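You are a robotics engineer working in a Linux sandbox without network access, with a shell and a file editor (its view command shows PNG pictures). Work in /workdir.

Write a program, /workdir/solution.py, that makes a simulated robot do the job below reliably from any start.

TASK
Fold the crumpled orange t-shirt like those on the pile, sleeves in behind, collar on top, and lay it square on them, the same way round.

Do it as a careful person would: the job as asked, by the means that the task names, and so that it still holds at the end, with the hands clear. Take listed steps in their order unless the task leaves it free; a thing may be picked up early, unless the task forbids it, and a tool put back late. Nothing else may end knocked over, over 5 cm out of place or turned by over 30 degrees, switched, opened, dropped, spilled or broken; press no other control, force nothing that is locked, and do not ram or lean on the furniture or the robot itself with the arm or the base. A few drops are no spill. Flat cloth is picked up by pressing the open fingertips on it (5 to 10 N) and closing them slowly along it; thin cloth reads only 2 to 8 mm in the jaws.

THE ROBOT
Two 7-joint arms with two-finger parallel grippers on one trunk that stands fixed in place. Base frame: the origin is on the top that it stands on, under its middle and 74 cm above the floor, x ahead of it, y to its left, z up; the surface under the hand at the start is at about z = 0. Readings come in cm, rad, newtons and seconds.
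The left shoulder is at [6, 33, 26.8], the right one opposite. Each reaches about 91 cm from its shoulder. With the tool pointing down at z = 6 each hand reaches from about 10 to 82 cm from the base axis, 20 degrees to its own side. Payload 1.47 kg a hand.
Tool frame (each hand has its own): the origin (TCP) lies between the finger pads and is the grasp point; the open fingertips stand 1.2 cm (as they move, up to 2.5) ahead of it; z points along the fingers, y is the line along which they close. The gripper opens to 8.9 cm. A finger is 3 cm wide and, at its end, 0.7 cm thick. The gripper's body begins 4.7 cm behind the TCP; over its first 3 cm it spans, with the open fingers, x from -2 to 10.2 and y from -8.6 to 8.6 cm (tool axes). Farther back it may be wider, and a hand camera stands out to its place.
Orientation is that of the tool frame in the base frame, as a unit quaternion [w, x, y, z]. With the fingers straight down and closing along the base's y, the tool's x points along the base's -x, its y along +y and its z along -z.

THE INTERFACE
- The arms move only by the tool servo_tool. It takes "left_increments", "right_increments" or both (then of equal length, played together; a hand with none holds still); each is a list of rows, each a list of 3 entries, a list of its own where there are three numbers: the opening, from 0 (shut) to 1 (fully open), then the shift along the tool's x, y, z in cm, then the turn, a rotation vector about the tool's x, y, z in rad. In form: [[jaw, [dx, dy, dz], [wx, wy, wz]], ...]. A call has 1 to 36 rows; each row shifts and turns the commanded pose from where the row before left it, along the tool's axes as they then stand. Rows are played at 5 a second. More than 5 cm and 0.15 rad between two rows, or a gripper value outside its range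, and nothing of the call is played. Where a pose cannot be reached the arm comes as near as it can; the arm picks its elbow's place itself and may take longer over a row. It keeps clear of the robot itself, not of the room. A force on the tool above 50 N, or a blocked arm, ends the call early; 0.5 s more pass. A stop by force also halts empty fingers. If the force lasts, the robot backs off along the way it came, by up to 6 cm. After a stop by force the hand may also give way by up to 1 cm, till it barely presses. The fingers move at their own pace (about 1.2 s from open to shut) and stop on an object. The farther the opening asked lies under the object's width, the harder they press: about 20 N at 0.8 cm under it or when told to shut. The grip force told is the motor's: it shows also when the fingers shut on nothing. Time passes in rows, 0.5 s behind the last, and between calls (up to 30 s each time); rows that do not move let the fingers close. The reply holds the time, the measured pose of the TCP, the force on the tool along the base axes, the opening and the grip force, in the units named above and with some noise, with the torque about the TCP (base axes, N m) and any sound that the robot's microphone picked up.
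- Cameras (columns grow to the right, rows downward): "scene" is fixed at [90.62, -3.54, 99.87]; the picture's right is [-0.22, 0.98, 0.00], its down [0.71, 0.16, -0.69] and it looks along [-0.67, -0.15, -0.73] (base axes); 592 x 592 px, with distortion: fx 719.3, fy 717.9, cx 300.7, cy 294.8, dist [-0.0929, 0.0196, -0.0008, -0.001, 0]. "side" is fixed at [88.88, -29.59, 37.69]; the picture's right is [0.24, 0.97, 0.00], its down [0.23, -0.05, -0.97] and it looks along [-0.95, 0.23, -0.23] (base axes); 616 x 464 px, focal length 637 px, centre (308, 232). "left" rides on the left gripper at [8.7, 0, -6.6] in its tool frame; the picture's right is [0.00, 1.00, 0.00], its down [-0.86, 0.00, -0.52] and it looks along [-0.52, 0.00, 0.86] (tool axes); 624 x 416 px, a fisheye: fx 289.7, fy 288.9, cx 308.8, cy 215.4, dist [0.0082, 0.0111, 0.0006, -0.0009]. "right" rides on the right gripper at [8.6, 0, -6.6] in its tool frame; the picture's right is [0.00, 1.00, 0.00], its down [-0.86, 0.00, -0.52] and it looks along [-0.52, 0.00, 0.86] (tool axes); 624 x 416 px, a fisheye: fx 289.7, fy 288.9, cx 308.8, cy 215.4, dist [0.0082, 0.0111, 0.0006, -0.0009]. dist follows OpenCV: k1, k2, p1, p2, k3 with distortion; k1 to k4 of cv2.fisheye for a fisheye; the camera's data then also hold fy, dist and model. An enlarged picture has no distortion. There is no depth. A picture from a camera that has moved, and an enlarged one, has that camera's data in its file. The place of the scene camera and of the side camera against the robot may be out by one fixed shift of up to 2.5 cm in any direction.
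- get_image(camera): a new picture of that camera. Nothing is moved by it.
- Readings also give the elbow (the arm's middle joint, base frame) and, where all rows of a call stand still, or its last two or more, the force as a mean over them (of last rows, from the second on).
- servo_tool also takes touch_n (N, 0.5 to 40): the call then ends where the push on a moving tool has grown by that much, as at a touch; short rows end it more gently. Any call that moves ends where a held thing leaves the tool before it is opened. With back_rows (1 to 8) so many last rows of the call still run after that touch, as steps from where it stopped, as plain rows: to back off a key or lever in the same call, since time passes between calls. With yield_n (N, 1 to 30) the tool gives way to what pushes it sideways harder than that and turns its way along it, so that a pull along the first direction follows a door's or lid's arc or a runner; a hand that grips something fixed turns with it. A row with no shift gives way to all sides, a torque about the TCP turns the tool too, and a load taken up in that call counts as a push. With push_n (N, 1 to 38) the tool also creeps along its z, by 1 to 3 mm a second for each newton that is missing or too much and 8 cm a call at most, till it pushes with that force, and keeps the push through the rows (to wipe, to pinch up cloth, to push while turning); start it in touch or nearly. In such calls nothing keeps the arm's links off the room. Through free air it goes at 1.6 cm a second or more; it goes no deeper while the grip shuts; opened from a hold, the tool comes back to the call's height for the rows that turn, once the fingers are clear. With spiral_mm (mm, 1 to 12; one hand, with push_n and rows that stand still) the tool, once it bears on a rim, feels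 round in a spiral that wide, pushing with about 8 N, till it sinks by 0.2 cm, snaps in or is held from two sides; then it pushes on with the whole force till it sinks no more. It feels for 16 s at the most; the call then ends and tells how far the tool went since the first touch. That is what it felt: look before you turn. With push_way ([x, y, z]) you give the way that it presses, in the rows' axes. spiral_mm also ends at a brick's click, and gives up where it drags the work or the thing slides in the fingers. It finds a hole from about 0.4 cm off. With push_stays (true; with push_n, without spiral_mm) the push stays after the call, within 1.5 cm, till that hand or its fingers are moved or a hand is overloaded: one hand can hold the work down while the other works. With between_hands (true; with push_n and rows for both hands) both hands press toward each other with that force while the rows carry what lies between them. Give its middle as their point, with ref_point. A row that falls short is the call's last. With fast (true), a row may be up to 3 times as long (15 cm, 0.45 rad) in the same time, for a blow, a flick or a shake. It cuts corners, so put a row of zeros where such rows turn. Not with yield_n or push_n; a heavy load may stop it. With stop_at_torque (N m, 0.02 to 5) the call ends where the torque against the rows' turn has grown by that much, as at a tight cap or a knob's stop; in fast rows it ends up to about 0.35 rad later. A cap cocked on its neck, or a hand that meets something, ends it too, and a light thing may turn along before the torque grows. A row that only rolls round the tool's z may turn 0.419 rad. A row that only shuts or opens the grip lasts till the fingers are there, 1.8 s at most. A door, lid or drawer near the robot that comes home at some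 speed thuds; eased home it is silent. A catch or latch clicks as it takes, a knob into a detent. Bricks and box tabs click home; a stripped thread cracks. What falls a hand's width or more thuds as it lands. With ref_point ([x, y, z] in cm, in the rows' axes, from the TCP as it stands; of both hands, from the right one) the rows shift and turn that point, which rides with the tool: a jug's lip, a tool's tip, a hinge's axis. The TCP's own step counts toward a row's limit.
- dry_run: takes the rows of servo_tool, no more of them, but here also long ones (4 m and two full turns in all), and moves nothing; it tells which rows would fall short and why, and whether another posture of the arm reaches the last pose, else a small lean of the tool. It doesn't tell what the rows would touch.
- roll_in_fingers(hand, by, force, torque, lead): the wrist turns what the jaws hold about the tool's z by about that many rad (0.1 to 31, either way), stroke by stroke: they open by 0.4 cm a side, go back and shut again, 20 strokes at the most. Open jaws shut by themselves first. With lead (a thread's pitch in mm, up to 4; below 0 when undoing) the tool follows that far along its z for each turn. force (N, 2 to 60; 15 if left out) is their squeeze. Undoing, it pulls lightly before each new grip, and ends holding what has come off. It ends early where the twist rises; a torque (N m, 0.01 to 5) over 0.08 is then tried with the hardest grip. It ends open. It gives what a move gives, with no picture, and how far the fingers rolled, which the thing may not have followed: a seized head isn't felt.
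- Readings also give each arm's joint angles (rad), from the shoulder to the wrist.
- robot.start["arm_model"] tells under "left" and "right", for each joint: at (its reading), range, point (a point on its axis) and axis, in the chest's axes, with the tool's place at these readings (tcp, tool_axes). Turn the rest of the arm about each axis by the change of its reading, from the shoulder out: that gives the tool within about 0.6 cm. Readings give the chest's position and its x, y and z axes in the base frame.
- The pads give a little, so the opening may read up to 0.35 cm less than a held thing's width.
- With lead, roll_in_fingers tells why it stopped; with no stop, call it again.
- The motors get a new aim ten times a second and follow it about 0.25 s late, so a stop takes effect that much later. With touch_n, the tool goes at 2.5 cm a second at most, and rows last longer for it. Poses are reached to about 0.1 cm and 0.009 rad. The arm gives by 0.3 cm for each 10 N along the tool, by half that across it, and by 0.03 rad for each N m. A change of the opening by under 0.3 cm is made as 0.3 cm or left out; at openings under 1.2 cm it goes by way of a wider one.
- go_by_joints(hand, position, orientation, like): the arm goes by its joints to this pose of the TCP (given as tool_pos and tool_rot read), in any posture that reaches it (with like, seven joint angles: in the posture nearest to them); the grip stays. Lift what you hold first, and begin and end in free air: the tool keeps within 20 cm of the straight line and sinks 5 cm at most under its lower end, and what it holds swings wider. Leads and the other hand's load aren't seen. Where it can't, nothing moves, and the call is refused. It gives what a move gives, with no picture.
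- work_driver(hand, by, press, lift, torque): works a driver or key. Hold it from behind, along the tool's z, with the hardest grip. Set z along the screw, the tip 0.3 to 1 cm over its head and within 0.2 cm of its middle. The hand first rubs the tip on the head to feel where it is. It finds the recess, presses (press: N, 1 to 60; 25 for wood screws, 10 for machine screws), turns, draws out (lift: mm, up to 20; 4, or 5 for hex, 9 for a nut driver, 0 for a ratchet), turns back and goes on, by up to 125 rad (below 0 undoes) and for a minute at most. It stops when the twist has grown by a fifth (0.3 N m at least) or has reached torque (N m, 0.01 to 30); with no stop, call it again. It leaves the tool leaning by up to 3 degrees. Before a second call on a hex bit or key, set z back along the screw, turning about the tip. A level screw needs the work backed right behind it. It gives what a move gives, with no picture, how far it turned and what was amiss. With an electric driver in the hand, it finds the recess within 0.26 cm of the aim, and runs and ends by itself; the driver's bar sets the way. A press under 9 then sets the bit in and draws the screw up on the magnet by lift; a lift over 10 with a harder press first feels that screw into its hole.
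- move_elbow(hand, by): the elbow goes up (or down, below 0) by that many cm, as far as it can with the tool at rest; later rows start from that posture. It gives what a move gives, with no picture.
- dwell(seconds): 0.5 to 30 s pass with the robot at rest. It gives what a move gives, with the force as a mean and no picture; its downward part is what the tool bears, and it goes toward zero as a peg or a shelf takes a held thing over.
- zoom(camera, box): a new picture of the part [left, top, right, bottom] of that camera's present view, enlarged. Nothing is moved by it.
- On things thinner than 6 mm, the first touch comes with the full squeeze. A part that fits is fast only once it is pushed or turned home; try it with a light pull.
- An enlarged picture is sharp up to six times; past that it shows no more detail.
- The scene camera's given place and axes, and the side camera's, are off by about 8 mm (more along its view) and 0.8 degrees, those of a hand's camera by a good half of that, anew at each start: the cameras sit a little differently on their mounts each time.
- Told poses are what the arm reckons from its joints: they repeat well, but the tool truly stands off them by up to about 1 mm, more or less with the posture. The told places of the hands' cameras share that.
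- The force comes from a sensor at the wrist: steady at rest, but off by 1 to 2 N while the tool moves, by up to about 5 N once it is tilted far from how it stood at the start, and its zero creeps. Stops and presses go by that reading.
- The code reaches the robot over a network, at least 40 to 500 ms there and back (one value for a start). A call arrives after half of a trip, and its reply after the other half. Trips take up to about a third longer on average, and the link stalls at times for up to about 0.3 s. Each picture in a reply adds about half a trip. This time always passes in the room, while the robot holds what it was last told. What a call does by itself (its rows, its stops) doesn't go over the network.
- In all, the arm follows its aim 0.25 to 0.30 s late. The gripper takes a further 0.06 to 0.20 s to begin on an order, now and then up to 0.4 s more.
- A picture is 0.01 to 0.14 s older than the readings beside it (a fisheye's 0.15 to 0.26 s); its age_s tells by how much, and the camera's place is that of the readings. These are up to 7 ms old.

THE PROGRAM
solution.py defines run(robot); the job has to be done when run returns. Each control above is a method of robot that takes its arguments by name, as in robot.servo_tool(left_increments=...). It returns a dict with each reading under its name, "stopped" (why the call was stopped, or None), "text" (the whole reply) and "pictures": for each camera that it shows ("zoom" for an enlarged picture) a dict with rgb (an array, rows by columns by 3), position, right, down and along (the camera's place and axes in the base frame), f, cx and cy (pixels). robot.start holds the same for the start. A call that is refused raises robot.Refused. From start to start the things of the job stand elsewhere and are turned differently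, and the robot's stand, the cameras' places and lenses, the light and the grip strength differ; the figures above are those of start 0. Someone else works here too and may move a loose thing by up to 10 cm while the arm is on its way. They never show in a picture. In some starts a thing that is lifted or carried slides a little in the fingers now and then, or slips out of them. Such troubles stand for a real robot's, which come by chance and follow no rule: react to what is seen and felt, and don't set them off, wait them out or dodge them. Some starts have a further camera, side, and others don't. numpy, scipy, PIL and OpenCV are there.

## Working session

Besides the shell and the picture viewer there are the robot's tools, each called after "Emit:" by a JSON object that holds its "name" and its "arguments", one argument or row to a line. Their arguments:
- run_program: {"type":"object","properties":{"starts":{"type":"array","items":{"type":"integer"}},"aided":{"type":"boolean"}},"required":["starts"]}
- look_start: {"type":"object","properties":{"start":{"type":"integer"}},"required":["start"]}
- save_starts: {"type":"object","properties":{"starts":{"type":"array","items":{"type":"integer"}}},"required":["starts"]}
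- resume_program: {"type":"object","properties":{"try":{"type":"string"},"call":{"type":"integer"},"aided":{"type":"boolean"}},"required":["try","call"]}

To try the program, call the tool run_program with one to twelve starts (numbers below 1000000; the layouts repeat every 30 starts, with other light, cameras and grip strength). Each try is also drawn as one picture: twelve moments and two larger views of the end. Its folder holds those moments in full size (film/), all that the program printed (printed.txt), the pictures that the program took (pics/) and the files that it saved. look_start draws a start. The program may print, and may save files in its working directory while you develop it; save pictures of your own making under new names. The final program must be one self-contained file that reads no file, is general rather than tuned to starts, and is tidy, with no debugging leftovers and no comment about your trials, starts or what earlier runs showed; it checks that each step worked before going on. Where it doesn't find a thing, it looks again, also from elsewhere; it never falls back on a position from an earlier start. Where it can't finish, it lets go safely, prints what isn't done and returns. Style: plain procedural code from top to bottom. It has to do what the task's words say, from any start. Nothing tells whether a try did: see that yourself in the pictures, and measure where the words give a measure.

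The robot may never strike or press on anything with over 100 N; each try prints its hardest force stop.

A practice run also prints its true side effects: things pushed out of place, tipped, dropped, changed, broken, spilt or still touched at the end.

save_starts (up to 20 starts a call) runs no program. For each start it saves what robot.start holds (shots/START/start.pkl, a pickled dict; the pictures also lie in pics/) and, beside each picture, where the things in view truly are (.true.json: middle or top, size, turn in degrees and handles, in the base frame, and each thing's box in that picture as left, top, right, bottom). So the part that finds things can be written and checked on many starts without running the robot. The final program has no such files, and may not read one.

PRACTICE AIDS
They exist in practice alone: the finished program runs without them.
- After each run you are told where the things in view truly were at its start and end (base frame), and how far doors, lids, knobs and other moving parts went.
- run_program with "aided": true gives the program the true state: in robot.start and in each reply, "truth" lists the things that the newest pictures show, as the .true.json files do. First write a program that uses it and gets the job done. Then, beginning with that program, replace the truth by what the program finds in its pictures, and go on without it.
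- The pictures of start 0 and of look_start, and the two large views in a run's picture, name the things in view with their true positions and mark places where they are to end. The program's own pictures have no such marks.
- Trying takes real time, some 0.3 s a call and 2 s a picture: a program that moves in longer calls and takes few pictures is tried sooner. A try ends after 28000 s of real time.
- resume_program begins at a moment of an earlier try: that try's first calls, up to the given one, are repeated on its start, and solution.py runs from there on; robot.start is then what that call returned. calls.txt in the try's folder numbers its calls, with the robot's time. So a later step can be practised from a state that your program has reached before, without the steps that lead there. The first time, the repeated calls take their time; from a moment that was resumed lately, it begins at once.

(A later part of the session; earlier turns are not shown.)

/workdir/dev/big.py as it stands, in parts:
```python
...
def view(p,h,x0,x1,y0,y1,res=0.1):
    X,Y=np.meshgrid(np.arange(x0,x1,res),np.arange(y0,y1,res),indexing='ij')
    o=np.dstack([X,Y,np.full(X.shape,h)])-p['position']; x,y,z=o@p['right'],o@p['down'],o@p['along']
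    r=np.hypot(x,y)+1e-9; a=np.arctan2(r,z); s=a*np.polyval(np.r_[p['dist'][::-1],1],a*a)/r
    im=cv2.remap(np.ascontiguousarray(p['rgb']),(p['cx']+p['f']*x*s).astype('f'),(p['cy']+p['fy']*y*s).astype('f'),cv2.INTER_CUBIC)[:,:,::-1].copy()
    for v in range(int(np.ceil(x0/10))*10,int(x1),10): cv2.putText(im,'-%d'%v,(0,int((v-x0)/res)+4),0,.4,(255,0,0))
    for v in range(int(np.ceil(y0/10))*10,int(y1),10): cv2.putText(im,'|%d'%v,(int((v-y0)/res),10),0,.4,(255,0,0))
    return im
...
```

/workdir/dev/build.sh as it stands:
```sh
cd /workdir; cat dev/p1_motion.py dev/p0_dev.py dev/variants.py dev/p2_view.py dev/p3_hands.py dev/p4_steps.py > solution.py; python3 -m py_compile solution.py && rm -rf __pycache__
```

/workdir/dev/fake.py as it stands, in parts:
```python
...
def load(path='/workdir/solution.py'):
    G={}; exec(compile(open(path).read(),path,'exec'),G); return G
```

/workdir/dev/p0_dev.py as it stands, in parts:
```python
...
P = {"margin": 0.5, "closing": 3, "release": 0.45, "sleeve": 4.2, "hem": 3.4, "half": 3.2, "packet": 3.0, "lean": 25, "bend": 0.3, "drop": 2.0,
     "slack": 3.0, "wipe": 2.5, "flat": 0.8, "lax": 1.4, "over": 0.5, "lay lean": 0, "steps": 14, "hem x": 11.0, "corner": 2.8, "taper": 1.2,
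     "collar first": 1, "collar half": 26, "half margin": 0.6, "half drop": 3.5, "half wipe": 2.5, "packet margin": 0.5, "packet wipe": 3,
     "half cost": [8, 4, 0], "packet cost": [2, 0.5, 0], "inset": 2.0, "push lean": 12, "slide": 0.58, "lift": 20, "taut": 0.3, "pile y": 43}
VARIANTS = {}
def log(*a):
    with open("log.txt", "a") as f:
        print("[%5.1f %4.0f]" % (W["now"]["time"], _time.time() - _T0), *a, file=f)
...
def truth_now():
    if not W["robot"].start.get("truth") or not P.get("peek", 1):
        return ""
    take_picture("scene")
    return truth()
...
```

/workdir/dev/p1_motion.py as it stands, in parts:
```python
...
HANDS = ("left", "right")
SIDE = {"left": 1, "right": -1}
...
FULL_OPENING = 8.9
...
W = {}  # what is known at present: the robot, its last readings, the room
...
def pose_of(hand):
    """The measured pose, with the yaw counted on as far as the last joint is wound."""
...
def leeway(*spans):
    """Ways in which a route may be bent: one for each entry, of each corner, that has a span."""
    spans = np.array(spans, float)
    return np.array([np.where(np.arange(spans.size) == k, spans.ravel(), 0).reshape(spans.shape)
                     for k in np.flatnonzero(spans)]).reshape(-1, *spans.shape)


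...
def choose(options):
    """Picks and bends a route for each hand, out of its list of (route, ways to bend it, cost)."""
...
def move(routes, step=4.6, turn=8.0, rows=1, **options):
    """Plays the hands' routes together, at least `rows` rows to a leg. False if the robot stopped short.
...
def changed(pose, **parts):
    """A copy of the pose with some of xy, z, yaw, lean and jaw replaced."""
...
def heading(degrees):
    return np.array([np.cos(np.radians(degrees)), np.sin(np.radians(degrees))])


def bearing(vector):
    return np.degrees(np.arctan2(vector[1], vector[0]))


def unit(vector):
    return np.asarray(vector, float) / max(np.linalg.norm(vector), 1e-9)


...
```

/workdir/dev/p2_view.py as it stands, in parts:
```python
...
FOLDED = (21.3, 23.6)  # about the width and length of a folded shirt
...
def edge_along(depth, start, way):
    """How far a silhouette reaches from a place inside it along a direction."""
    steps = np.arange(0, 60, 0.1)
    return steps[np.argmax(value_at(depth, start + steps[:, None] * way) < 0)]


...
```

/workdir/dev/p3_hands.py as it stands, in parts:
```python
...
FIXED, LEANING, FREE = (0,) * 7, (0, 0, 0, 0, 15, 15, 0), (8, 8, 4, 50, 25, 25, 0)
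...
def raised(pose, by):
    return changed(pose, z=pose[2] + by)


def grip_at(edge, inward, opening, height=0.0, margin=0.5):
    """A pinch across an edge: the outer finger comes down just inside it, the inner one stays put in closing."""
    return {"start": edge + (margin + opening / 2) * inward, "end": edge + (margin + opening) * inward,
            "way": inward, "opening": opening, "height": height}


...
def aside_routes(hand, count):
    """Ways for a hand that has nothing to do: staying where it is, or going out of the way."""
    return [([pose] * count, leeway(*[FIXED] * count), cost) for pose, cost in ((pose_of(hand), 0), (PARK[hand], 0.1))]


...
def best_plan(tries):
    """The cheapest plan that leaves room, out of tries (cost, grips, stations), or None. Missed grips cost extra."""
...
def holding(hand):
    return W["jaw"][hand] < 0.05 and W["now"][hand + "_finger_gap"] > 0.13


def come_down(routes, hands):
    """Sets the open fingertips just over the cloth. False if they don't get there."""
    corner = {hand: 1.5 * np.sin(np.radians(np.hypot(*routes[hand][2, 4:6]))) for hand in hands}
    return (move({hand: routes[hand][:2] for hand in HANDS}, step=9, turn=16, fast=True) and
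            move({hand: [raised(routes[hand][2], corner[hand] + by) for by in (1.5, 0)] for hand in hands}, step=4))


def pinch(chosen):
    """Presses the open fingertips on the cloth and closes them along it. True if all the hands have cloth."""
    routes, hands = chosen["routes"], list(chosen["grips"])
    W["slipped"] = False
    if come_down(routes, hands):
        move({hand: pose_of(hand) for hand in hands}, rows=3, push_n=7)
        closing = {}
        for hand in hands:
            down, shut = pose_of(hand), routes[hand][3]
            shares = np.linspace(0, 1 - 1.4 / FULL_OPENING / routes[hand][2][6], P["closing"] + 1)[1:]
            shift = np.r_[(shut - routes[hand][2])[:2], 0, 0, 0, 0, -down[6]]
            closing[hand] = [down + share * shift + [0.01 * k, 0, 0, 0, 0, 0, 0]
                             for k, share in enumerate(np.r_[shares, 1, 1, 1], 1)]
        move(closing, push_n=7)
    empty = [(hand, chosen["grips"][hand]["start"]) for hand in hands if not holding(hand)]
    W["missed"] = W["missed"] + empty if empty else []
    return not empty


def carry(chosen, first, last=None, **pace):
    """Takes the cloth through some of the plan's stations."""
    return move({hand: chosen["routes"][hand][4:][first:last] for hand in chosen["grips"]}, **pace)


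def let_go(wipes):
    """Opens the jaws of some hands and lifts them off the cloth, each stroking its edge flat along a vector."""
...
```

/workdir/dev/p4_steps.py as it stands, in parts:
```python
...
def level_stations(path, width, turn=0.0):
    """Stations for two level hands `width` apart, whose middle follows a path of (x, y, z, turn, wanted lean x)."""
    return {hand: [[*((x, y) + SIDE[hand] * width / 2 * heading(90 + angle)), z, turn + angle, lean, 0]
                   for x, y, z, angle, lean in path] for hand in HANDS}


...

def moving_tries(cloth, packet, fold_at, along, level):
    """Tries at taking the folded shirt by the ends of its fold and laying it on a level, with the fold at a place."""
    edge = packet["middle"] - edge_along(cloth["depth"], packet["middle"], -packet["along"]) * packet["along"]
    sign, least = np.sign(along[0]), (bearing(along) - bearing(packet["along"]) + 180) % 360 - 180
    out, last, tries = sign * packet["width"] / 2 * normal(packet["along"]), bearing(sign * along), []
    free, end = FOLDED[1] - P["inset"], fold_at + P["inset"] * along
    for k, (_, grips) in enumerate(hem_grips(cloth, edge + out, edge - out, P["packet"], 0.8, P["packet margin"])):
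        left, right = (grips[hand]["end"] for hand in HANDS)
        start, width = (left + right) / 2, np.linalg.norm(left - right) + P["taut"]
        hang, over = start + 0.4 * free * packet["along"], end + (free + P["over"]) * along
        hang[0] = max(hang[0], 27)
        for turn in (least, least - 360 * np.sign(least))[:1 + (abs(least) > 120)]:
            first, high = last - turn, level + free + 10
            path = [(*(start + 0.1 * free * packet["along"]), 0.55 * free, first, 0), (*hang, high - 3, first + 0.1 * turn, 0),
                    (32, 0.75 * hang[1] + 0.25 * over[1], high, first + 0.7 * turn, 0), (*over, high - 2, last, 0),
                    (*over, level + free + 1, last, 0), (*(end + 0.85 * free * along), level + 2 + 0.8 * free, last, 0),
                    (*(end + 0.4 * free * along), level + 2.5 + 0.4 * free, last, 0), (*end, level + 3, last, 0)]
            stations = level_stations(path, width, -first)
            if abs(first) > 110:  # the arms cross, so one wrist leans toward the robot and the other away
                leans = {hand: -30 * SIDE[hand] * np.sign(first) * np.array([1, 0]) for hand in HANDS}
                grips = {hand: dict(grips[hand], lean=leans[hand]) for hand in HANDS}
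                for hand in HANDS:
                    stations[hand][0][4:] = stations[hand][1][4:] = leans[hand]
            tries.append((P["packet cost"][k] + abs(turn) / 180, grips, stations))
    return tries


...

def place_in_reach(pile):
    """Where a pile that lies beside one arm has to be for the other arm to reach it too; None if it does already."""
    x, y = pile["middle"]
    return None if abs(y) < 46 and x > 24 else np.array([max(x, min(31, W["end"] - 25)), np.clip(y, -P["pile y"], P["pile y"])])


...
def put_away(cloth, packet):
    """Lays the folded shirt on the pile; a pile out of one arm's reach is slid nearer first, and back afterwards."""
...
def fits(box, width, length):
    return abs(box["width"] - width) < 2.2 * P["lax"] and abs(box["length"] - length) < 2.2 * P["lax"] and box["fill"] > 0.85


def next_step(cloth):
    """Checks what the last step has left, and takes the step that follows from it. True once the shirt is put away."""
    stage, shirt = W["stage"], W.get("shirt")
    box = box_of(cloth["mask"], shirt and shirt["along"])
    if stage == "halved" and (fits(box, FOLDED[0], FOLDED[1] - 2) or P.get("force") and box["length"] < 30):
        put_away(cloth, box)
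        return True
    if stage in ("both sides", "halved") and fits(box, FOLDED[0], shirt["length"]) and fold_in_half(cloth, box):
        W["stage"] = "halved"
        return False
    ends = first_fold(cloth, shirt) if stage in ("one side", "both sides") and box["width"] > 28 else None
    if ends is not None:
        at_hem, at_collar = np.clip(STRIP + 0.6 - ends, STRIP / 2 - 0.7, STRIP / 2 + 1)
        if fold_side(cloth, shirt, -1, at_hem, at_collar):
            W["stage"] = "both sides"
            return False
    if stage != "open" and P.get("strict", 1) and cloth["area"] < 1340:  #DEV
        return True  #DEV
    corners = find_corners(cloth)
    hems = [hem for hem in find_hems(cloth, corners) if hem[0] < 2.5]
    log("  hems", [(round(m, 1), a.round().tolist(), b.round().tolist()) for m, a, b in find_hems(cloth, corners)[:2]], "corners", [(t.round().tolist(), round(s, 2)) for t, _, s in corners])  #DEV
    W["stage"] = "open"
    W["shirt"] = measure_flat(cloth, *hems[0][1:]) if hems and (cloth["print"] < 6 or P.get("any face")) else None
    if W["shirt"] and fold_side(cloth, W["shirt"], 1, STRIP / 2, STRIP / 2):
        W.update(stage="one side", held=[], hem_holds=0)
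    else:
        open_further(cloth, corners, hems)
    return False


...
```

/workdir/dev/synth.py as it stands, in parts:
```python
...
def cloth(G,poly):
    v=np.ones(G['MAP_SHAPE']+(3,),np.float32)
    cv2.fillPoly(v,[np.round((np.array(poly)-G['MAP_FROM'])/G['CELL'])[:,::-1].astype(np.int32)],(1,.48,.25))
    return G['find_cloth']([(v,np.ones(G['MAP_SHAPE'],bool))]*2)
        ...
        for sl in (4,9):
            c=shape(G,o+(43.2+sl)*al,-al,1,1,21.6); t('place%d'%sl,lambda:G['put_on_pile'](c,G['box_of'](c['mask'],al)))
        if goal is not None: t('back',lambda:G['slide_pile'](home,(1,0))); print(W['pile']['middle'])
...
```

```bash
cd /workdir; cat > /tmp/v.py <<'EOF'
import sys,glob,cv2,numpy as np
sys.path.insert(0,'/workdir/dev'); from big import view; from cam import load
def pics(t): return sorted(glob.glob(f'/workdir/runs/{t}/pics/*.png'))
for t in ('009_start27','010_start27','012_start27','014_start27','017_start27'): print(t,[p.split('/')[-1][:-4] for p in pics(t)])
EOF
python3 /tmp/v.py
```

```text
009_start27 ['093_left', '094_right', '104_left', '105_right', '116_left', '117_right', '127_left', '128_right', '130_left', '131_right']
010_start27 ['118_left', '119_right', '132_left', '133_right', '141_scene', '142_scene', '145_scene', '150_left', '154_left']
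012_start27 ['134_left', '135_right', '143_scene', '146_scene', '154_left', '157_left']
014_start27 ['119_left', '120_right', '132_left', '134_right', '141_scene', '144_scene', '148_left', '151_left']
017_start27 ['135_left', '136_right', '144_scene', '147_scene', '155_left', '158_left']
```

```bash
cd /workdir; cat >> /tmp/v.py <<'EOF'
L=lambda t,n:load(f'/workdir/runs/{t}_start27/pics/{n}.png')
a=np.hstack([view(L('010','118_left'),1.5,4,56,-18,14,.11),view(L('010','132_left'),2.5,-4,48,-18,14,.11),view(L('012','135_right'),2.5,-4,48,-18,14,.11),view(L('014','132_left'),2.5,4,56,-18,14,.11)])
b=np.hstack([view(L('010','150_left'),6,10,48,16,48,.11),view(L('012','154_left'),6,10,48,16,48,.11),view(L('012','157_left'),6,10,48,16,48,.11),view(L('017','158_left'),6,10,48,16,48,.11)])
cv2.imwrite('/workdir/dev/a.png',np.vstack([a,b]))
EOF
python3 /tmp/v.py >/dev/null
```

```text
(no output)
```

View /workdir/dev/a.png

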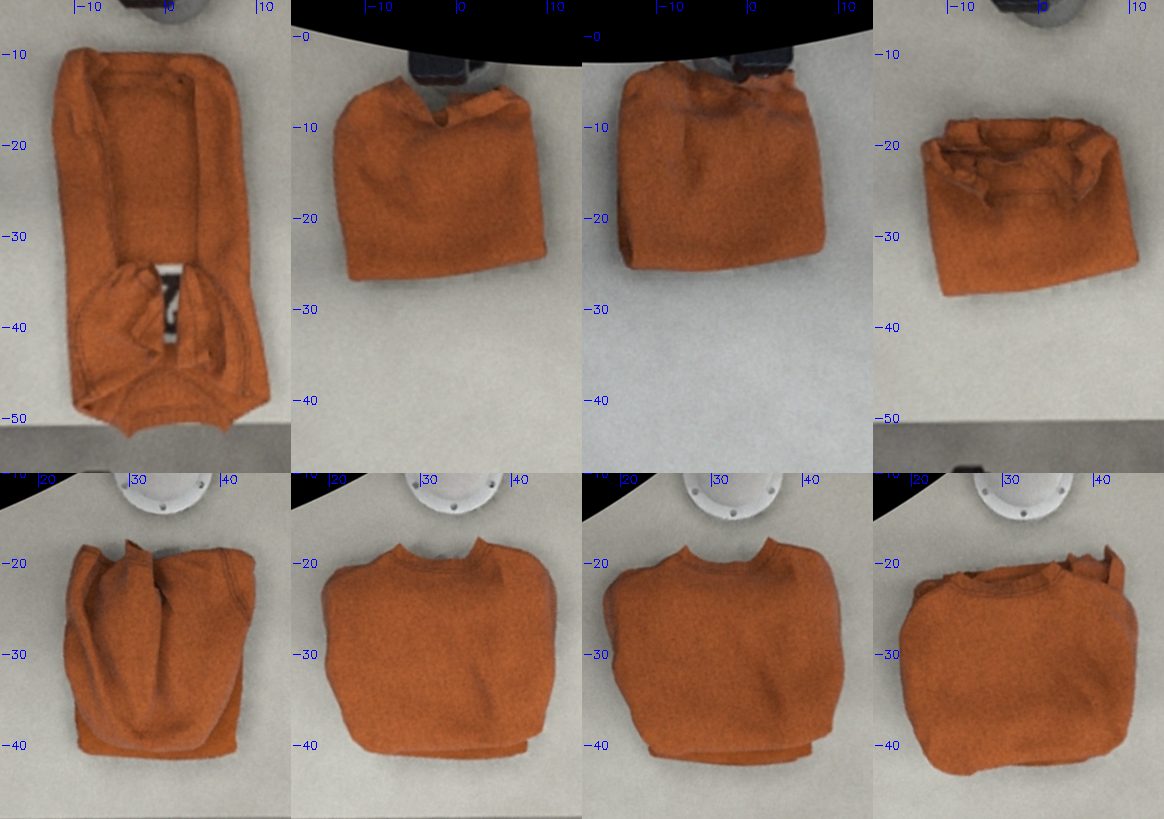

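```bash
cd /workdir; sed -n 3,14p runs/010_start27/log.txt | cut -c1-190; grep -n "def fold(" -A22 runs/010_start27/solution.py; grep -n "^P = " -A5 runs/010_start27/solution.py | cut -c1-250; grep -n "def let_go" -A16 runs/010_start27/solution.py
```

```text
[196.8  208]     l [36.0, 15.0, 43.5, 0.2, 15.9, -0.1] g8.87 F[-0.2, -0.6, 0.1] r [36.0, -15.0, 43.5, 359.9, 16.1, 0.1] g8.84 F[0.1, 0.4, 0.3]
[196.8  212] LOOK 1 both_sides area 862 print 14 call 90 {'middle': [29.74, -1.35], 'along': [1.0, 0.07], 'width': 22.08, 'length': 43.73, 'fill': 0.89} {'own_corners': [[12.4, 1.2, 2.4], [1
[196.8  213]   plan ['left', 'right'] room 2.3 cost 6.4 it7 bend 48.0  tilts [23, 15]
[196.8  214]   plan ['left', 'right'] room -0.4 cost 10.1 it3 bend 23.3 Ljoints 1.7@7 Lmast 0.2@7 Lwalls -0.4@7 Rself 2.0@7 Rmast 1.1@7 Rwalls 1.8@7 = 0.9@3 tilts [11, 18]
[196.8  215]   plan ['left', 'right'] room 2.0 cost 6.0 it6 bend 21.1 Lmast 2.0@7 tilts [21, 2]
[204.1  221]     l [46.6, 8.9, 10.1, -30.7, -20.5, 8.1] g3.16 F[0.2, 0.9, -0.2] r [47.9, -8.7, 10.1, 219.2, 4.4, 0.2] g3.19 F[0.1, 0.3, 0.1]
[205.7  225]     l [46.8, 9.0, 1.7, -30.9, -18.1, 10.7] g3.16 F[0.1, 0.9, -0.1] r [47.9, -8.9, 1.2, 219.2, 2.1, 2.1] g3.19 F[0.0, 0.1, 0.0]
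[207.3  234]     l [47.1, 8.9, 1.0, -30.9, -18.1, 10.7] g3.19 F[-0.1, 0.6, 1.5] r [47.9, -8.8, 0.4, 219.2, 2.0, 2.0] g3.19 F[0.2, 0.0, 2.0]
[209.5  254]     l [46.5, 7.5, 0.9, -30.8, -17.9, 10.9] g0.52 F[-0.4, 1.5, 6.0] r [47.1, -7.7, 0.4, 219.2, 1.7, 2.0] g0.35 F[-0.1, -1.3, 7.6]
[214.3  334]     l [9.0, 5.1, 3.1, -31.1, 1.5, 9.1] g0.41 F[0.2, -0.1, 0.5] r [10.2, -10.3, 3.3, 219.3, -13.0, 2.4] g0.35 F[-0.1, 0.3, 1.3]
[214.3  334]   plan release -1.1 it1 bend 0.7 Lmast -1.1@2 Rmast 1.4@3
[216.8  372]     l [6.5, 4.8, 11.1, -31.0, 13.6, 12.2] g4.00 F[-0.1, -0.5, 0.4] r [7.8, -10.5, 11.3, 219.4, -10.0, 1.3] g3.97 F[0.3, -0.2, -0.2]
1042:def fold(holds, line, way, drop, wipe):
1043-    """Folds the cloth over a line, given by a place on it and the way across it, by one of the holds (cost, grips)."""
1044-    tries = []
1045-    for cost, grips in holds:
1046-        stations = {}
1047-        for hand, grip in grips.items():
1048-            reach = (line - grip["end"]) @ way
1049-            stations[hand] = [[*(grip["end"] + ahead * reach * way), 0.6 * drop + up * reach, 0, *(ahead / 2 * P["lean"] * way)]
1050-                              for ahead, up in ((0.25, 0.55), (0.9, 0.8), (1.6, 0.55))]
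1051-            stations[hand].append([*(grip["end"] + (2 * reach - 0.4 * drop) * way), drop, 0, *(P["lean"] * way)])
1052-        tries.append((cost, grips, stations))
1053-    chosen = best_plan(tries)
1054-    if chosen:
1055-        if pinch(chosen):
1056-            carry(chosen, 0, step=3)
1057-        let_go(HANDS, wipe * way)
1058-    return chosen is not None
1059-
1060-
1061-def fold_side(cloth, shirt, sign, at_hem, at_collar):
1062-    """Folds one side in with its sleeve, over a line that lies so far from the middle at the hem and at the collar."""
1063-    along, across = shirt["along"], sign * normal(shirt["along"])
1064-    points = PLACES[cloth["mask"]]
291:P = {"margin": 0.5, "closing": 3, "release": 0.45, "sleeve": 4.2, "hem": 3.4, "half": 3.2, "packet": 3.8, "lean": 25, "bend": 0.3, "drop": 2.0,
292-     "slack": 3.0, "wipe": 2.5, "flat": 0.8, "lax": 1.4, "over": 1.0, "lay lean": 0, "steps": 14, "hem x": 11.0, "corner": 2.8, "taper": 1.2,
293-     "collar first": 1, "collar half": 24.2, "half margin": 0.6, "half drop": 3.5, "half wipe": 2.5, "packet margin": 0.5, "packet wipe": 3}
294-VARIANTS = {}
295-def log(*a):
296-    with open("log.txt", "a") as f:
736:def let_go(hands, wipe=(0, 0)):
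737-    """Opens the jaws and lifts them off the cloth, stroking its edge flat along `wipe` on the way."""
738-    options, steps = {}, ((0.2, 0), (0.45, 0), (0.7, 0.1), (0.9, 0.5), (1, 1.8), (1, 4.5), (1, 8))
739-    for hand in HANDS:
740-        here = changed(pose_of(hand), jaw=max(W["jaw"][hand], P["release"]))
741-        route = [here + np.r_[share * np.asarray(wipe), rise, 0, 0, 0, 0] for share, rise in steps]
742-        ways = np.zeros((2, len(steps), 7))
743-        ways[0, :, 4] = ways[1, :, 5] = [0, 0, 0, 3, 6, 10, 15]
744-        options[hand] = [(route, ways, 0)] if hand in hands else aside_routes(hand, len(steps))[:1]
745-    chosen = choose(options)
746-    log("  plan release %.1f" % chosen["room"], chosen["explain"])  #DEV
747-    move({hand: chosen["routes"][hand] for hand in hands})
748-
749-
750-def go_look():
751-    """Brings both hands to where their cameras overlook the table."""
752-    for _ in range(3):
```

```bash
cd /workdir; cp dev/p4_steps.py dev/p4_foldhold.py; python3 - <<'EOF'
s=open('dev/p3_hands.py').read()
old=s[s.index('def pinch(chosen):'):s.index('def carry(')]
new='''def closing_poses(hand, route):
    """Poses that close the jaws along the cloth from where they press on it."""
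    down = pose_of(hand)
    shares = np.linspace(0, 1 - 1.4 / FULL_OPENING / route[2][6], P["closing"] + 1)[1:]
    shift = np.r_[(route[3] - route[2])[:2], 0, 0, 0, 0, -down[6]]
    return [down + share * shift + [0.01 * k, 0, 0, 0, 0, 0, 0] for k, share in enumerate(np.r_[shares, 1, 1, 1], 1)]


def scooping_poses(hand, grip):
    """Poses that keep the inner finger on a stack of layers while the outer one gathers them from the table up."""
    down, poses = pose_of(hand), []
    stack = max(down[2] - 1.5 * np.sin(np.radians(np.hypot(*down[4:6]))) - P["floor"], 0)
    for opening in np.r_[np.linspace(grip["opening"], 1.6, 5), 0, 0, 0]:
        span = max(opening, 1.2)
        tilt = np.arcsin(min(stack / (span + 0.7), 0.42))
        inward = (grip["opening"] - span * np.cos(tilt)) / 2
        poses.append(np.r_[down[:2] + inward * grip["way"], down[2] - span / 2 * np.sin(tilt), down[3],
                           down[4:6] - np.degrees(tilt) * grip["way"], opening / FULL_OPENING])
    return poses


def pinch(chosen, stacked=False):
    """Presses the open fingertips on the cloth and closes them along it. True if all the hands have cloth."""
    routes, hands = chosen["routes"], list(chosen["grips"])
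    W["slipped"] = False
    if come_down(routes, hands):
        move({hand: pose_of(hand) for hand in hands}, rows=7 if stacked else 3, push_n=7)
        if stacked:
            move({hand: scooping_poses(hand, chosen["grips"][hand]) for hand in hands})
        else:
            move({hand: closing_poses(hand, routes[hand]) for hand in hands}, push_n=7)
    empty = [(hand, chosen["grips"][hand]["start"]) for hand in hands if not holding(hand)]
    W["missed"] = W["missed"] + empty if empty else []
    return not empty


'''
s=s.replace(old,new)
open('dev/p3_hands.py','w').write(s)

s=open('dev/p4_steps.py').read()
old=s[s.index('def moving_tries('):s.index('def place_in_reach')]
new='''def stroke_collar(packet):
    """Strokes the folded shirt toward its collar, which rolls out an end that lies turned back."""
    along, options = packet["along"], {}
    fold_at = packet["middle"] - packet["length"] / 2 * along
    for hand in HANDS:
        options[hand] = []
        for yaw in bearing(along) % 180 + np.array([-180, 0, 180, 360]):
            down = np.r_[fold_at + P["stroke from"] * along, P["stroke z"] - 1.25, yaw, 0, 0, 1]
            out = changed(down, xy=fold_at + P["stroke to"] * along)
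            route = [changed((pose_of(hand) + down) / 2, z=28), raised(down, 9), down, out, raised(out, 9)]
            options[hand].append((route, leeway(FREE, LEANING, FIXED, (0, 0, 0, 0, 10, 0, 0), LEANING), 0))
    plans = [dict(choose({hand: options[hand], other: aside_routes(other, 5)}), hand=hand) for hand, other in (HANDS, HANDS[::-1])]
    chosen = min(plans, key=lambda each: each["cost"])
    log("  plan stroke %.1f" % chosen["room"], chosen["explain"])  #DEV
    hand, routes = chosen["hand"], chosen["routes"]
    if chosen["room"] > 0.3 and move({each: routes[each][:2] for each in HANDS}, step=9, turn=18, fast=True):
        move({hand: routes[hand][2]}, step=2.5)
        move({hand: routes[hand][3]}, step=1.5)
        move({hand: routes[hand][4]})


def moving_tries(cloth, packet, fold_at, along, level):
    """Tries at taking the folded shirt by its sides, near the collar, and laying it on a level with its fold at a place."""
    back, free, tries = -packet["along"], P["free"], []
    start = packet["middle"] + (edge_along(cloth["depth"], packet["middle"], back) - free) * back
    least = (bearing(along) - bearing(packet["along"]) + 180) % 360 - 180
    end, last = fold_at + free * along, bearing(along * np.sign(along[0]))
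    for turn in (least, least - 360 * np.sign(least))[:1 + (abs(least) > 120)]:
        first, high = last - turn, level + free + 8
        outward = {hand: SIDE[hand] * heading(90 + first) for hand in HANDS}
        grips = {hand: grip_at(start + edge_along(cloth["depth"], start, out) * out, -out, P["scoop"], 1.5, P["scoop margin"])
                 for hand, out in outward.items()}
        left, right = (grips[hand]["end"] - 0.6 * grips[hand]["way"] for hand in HANDS)
        middle, width = (left + right) / 2, np.linalg.norm(left - right) + P["taut"]
        hang, over = middle + 0.5 * free * back, fold_at - P["over"] * along
        path = [(*(middle + 0.1 * free * back), 0.55 * free, first, 0), (*hang, high - 3, first + 0.1 * turn, 0),
                (32, 0.75 * hang[1] + 0.25 * over[1], high, first + 0.7 * turn, 0), (*over, high - 2, last, 0),
                (*over, level + free + 1, last, 0), (*(end - 0.85 * free * along), level + 2 + 0.8 * free, last, 0),
                (*(end - 0.4 * free * along), level + 2.5 + 0.45 * free, last, 0), (*end, level + 3, last, 0)]
        stations = level_stations(path, width, -first)
        for hand in HANDS:
            for station, (_, _, _, angle, _) in zip(stations[hand], path):
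                station[4:] = 18 * SIDE[hand] * heading(90 + angle) + P["hang lean"] * heading(bearing(back) + angle - first)
        tries.append((abs(turn) / 180, grips, stations))
    return tries


def put_on_pile(cloth, packet):
    """Lays the folded shirt on the pile and strokes its sides out. False if it can't be taken."""
    pile = W["pile"]
    fold_at = pile["middle"] - pile["length"] / 2 * pile["along"]
    chosen = best_plan(moving_tries(cloth, packet, fold_at, pile["along"], pile["top"]))
    if chosen is None:
        return False
    if pinch(chosen, stacked=True) and carry(chosen, 0, 4, step=4):
        log("over pile", truth_now())  #DEV
        if carry(chosen, 4, step=2.5):
            move({hand: raised(pose_of(hand), -2) for hand in HANDS}, step=0.5, touch_n=2)
            log("on pile", truth_now())  #DEV
    out = unit((pose_of("left") - pose_of("right"))[:2])
    let_go({hand: P["packet wipe"] * SIDE[hand] * out for hand in HANDS})
    return True


'''
s=s.replace(old,new)
s=s.replace('''    if stage == "halved" and (fits(box, FOLDED[0], FOLDED[1] - 2) or P.get("force") and box["length"] < 30):
        put_away(cloth, box)
''','''    if stage == "halved" and box["length"] < 30:
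        stroke_collar(dict(box, along=-box["along"]))
        W["stage"] = "stroked"
        return False
    if stage == "stroked" and (fits(box, FOLDED[0], FOLDED[1] - 2) or P.get("force") and box["length"] < 30):
        put_away(cloth, dict(box, along=-box["along"]))
''')
open('dev/p4_steps.py','w').write(s)
s=open('dev/p0_dev.py').read()
s=s.replace('"pile y": 43}','"pile y": 43,\n     "floor": 0.1, "stroke from": 10, "stroke to": 23, "stroke z": 1.8, "free": 15.8, "scoop": 4.6, "scoop margin": -0.6, "hang lean": 20}').replace('"over": 0.5','"over": 1.0')
open('dev/p0_dev.py','w').write(s)
s=open('dev/synth.py').read()
s=s.replace("G['box_of'](c['mask'],al)))","G['box_of'](c['mask'],-al)))")
open('dev/synth.py','w').write(s)
EOF
cat dev/t.py; python3 dev/state.py 014_start27 2 "{'any face':1,'steps':2,'force':1,'pile look':0,'end look':0}"; sh dev/build.sh; python3 dev/t.py 014_start27 1 2>&1 | cut -c1-200
```

```text
import sys,os,numpy as np,warnings
sys.path.insert(0,'/workdir/dev'); import fake,off
os.makedirs('/tmp/f',exist_ok=True); os.chdir('/tmp/f'); os.system('rm -f log.txt')
G=fake.load(); r=fake.Fake(G,int(sys.argv[1].split('start')[-1].split('_')[0])%30)
n,a,b=off.pairs('/workdir/runs/'+sys.argv[1])[int(sys.argv[2])]; r.pics={'left':a,'right':b,'scene':a}
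G2=fake.load(); r2=fake.Fake(G2,27); G2['log']=lambda *a:None; G2['begin'](r2); G2['go_look'](); r.now=r.start=dict(r2.now,truth=r.start['truth'])
G['RESUME']['steps']=1; G['run'](r); os.system('grep -v "]     " log.txt | cut -c1-260')
call 99 halved ['97 218.8 s servo_tool', '98 222.0 s go_by_joints', '99 223.5 s go_by_joints', '100 224.0 s get_image', '101 224.8 s get_image']
Traceback (most recent call last):
  File "/workdir/dev/t.py", line 5, in <module>
    n,a,b=off.pairs('/workdir/runs/'+sys.argv[1])[int(sys.argv[2])]; r.pics={'left':a,'right':b,'scene':a}
          ~~~~~~~~~~~~~~~~~~~~~~~~~~~~~~~~~~~~~~~^^^^^^^^^^^^^^^^^^
IndexError: list index out of range
```

```bash
cd /workdir; ls; ls dev; wc -l dev/p*.py; cat dev/variants.py | cut -c1-600
```

```text
dev
pics
runs
shots
solution.py
start0
a.png
a.py
b.png
big.py
build.sh
cam.py
data.pkl
data.py
e1.py
e2.py
e3.py
end.py
fake.py
kin.py
lib0.py
m_left.png
m_right.png
m_scene.png
mont.py
off.py
p0_dev.py
p1_motion.py
p2_old.py
p2_view.py
p3_hands.py
p3_old.py
p4_foldhold.py
p4_old.py
p4_steps.py
piles.json
replay.py
rows.py
sheet.py
state.py
sum.py
synth.py
t.py
variants.py
x1.py
    72 dev/p0_dev.py
   288 dev/p1_motion.py
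   217 dev/p2_old.py
   233 dev/p2_view.py
   230 dev/p3_hands.py
   185 dev/p3_old.py
   464 dev/p4_foldhold.py
   363 dev/p4_old.py
   488 dev/p4_steps.py
  2540 total
STATE = b'gAJ9cQAoWAMAAABhcm1xAX1xAihYBAAAAGxlZnRxA31xBChYBAAAAGF4ZXNxBWNudW1weS5fY29yZS5tdWx0aWFycmF5Cl9yZWNvbnN0cnVjdApxBmNudW1weQpuZGFycmF5CnEHSwCFcQhjX2NvZGVjcwplbmNvZGUKcQlYAQAAAGJxClgGAAAAbGF0aW4xcQuGcQxScQ2HcQ5ScQ8oSwFLB0sDhnEQY251bXB5CmR0eXBlCnERWAIAAABmOHESiYiHcRNScRQoSwNYAQAAADxxFU5OTkr/////Sv////9LAHRxFmKJaAlY8gAAAAAAAAAAAAAAAAAAAAAAAAAAAAAAAADDsMK/AADCncOhwp7ClMOlPh7CucO4w7/Dv8O/w68/AAAAAAAAAAAAw45Sw4JtGAbCvwDDsMKUw4YIT8O6wr5QwrBaw7/Dv8O/w6/CvwAABVPDiFvDuT42LDDDv8O/w7/Drz8AZlfDlRfDpQnCvwA3wpVgw7YfFcK/AMKgccKpwq1IBMK/wqfDocOaw73Dv8O/w6/CvwBYwoJAwpF2w7Y+VC0yw7/Dv8O/w68/AMKAcwhKZwrCvw
RESUME = {'any face': 1, 'steps': 2, 'force': 1, 'pile look': 0, 'end look': 0}
```

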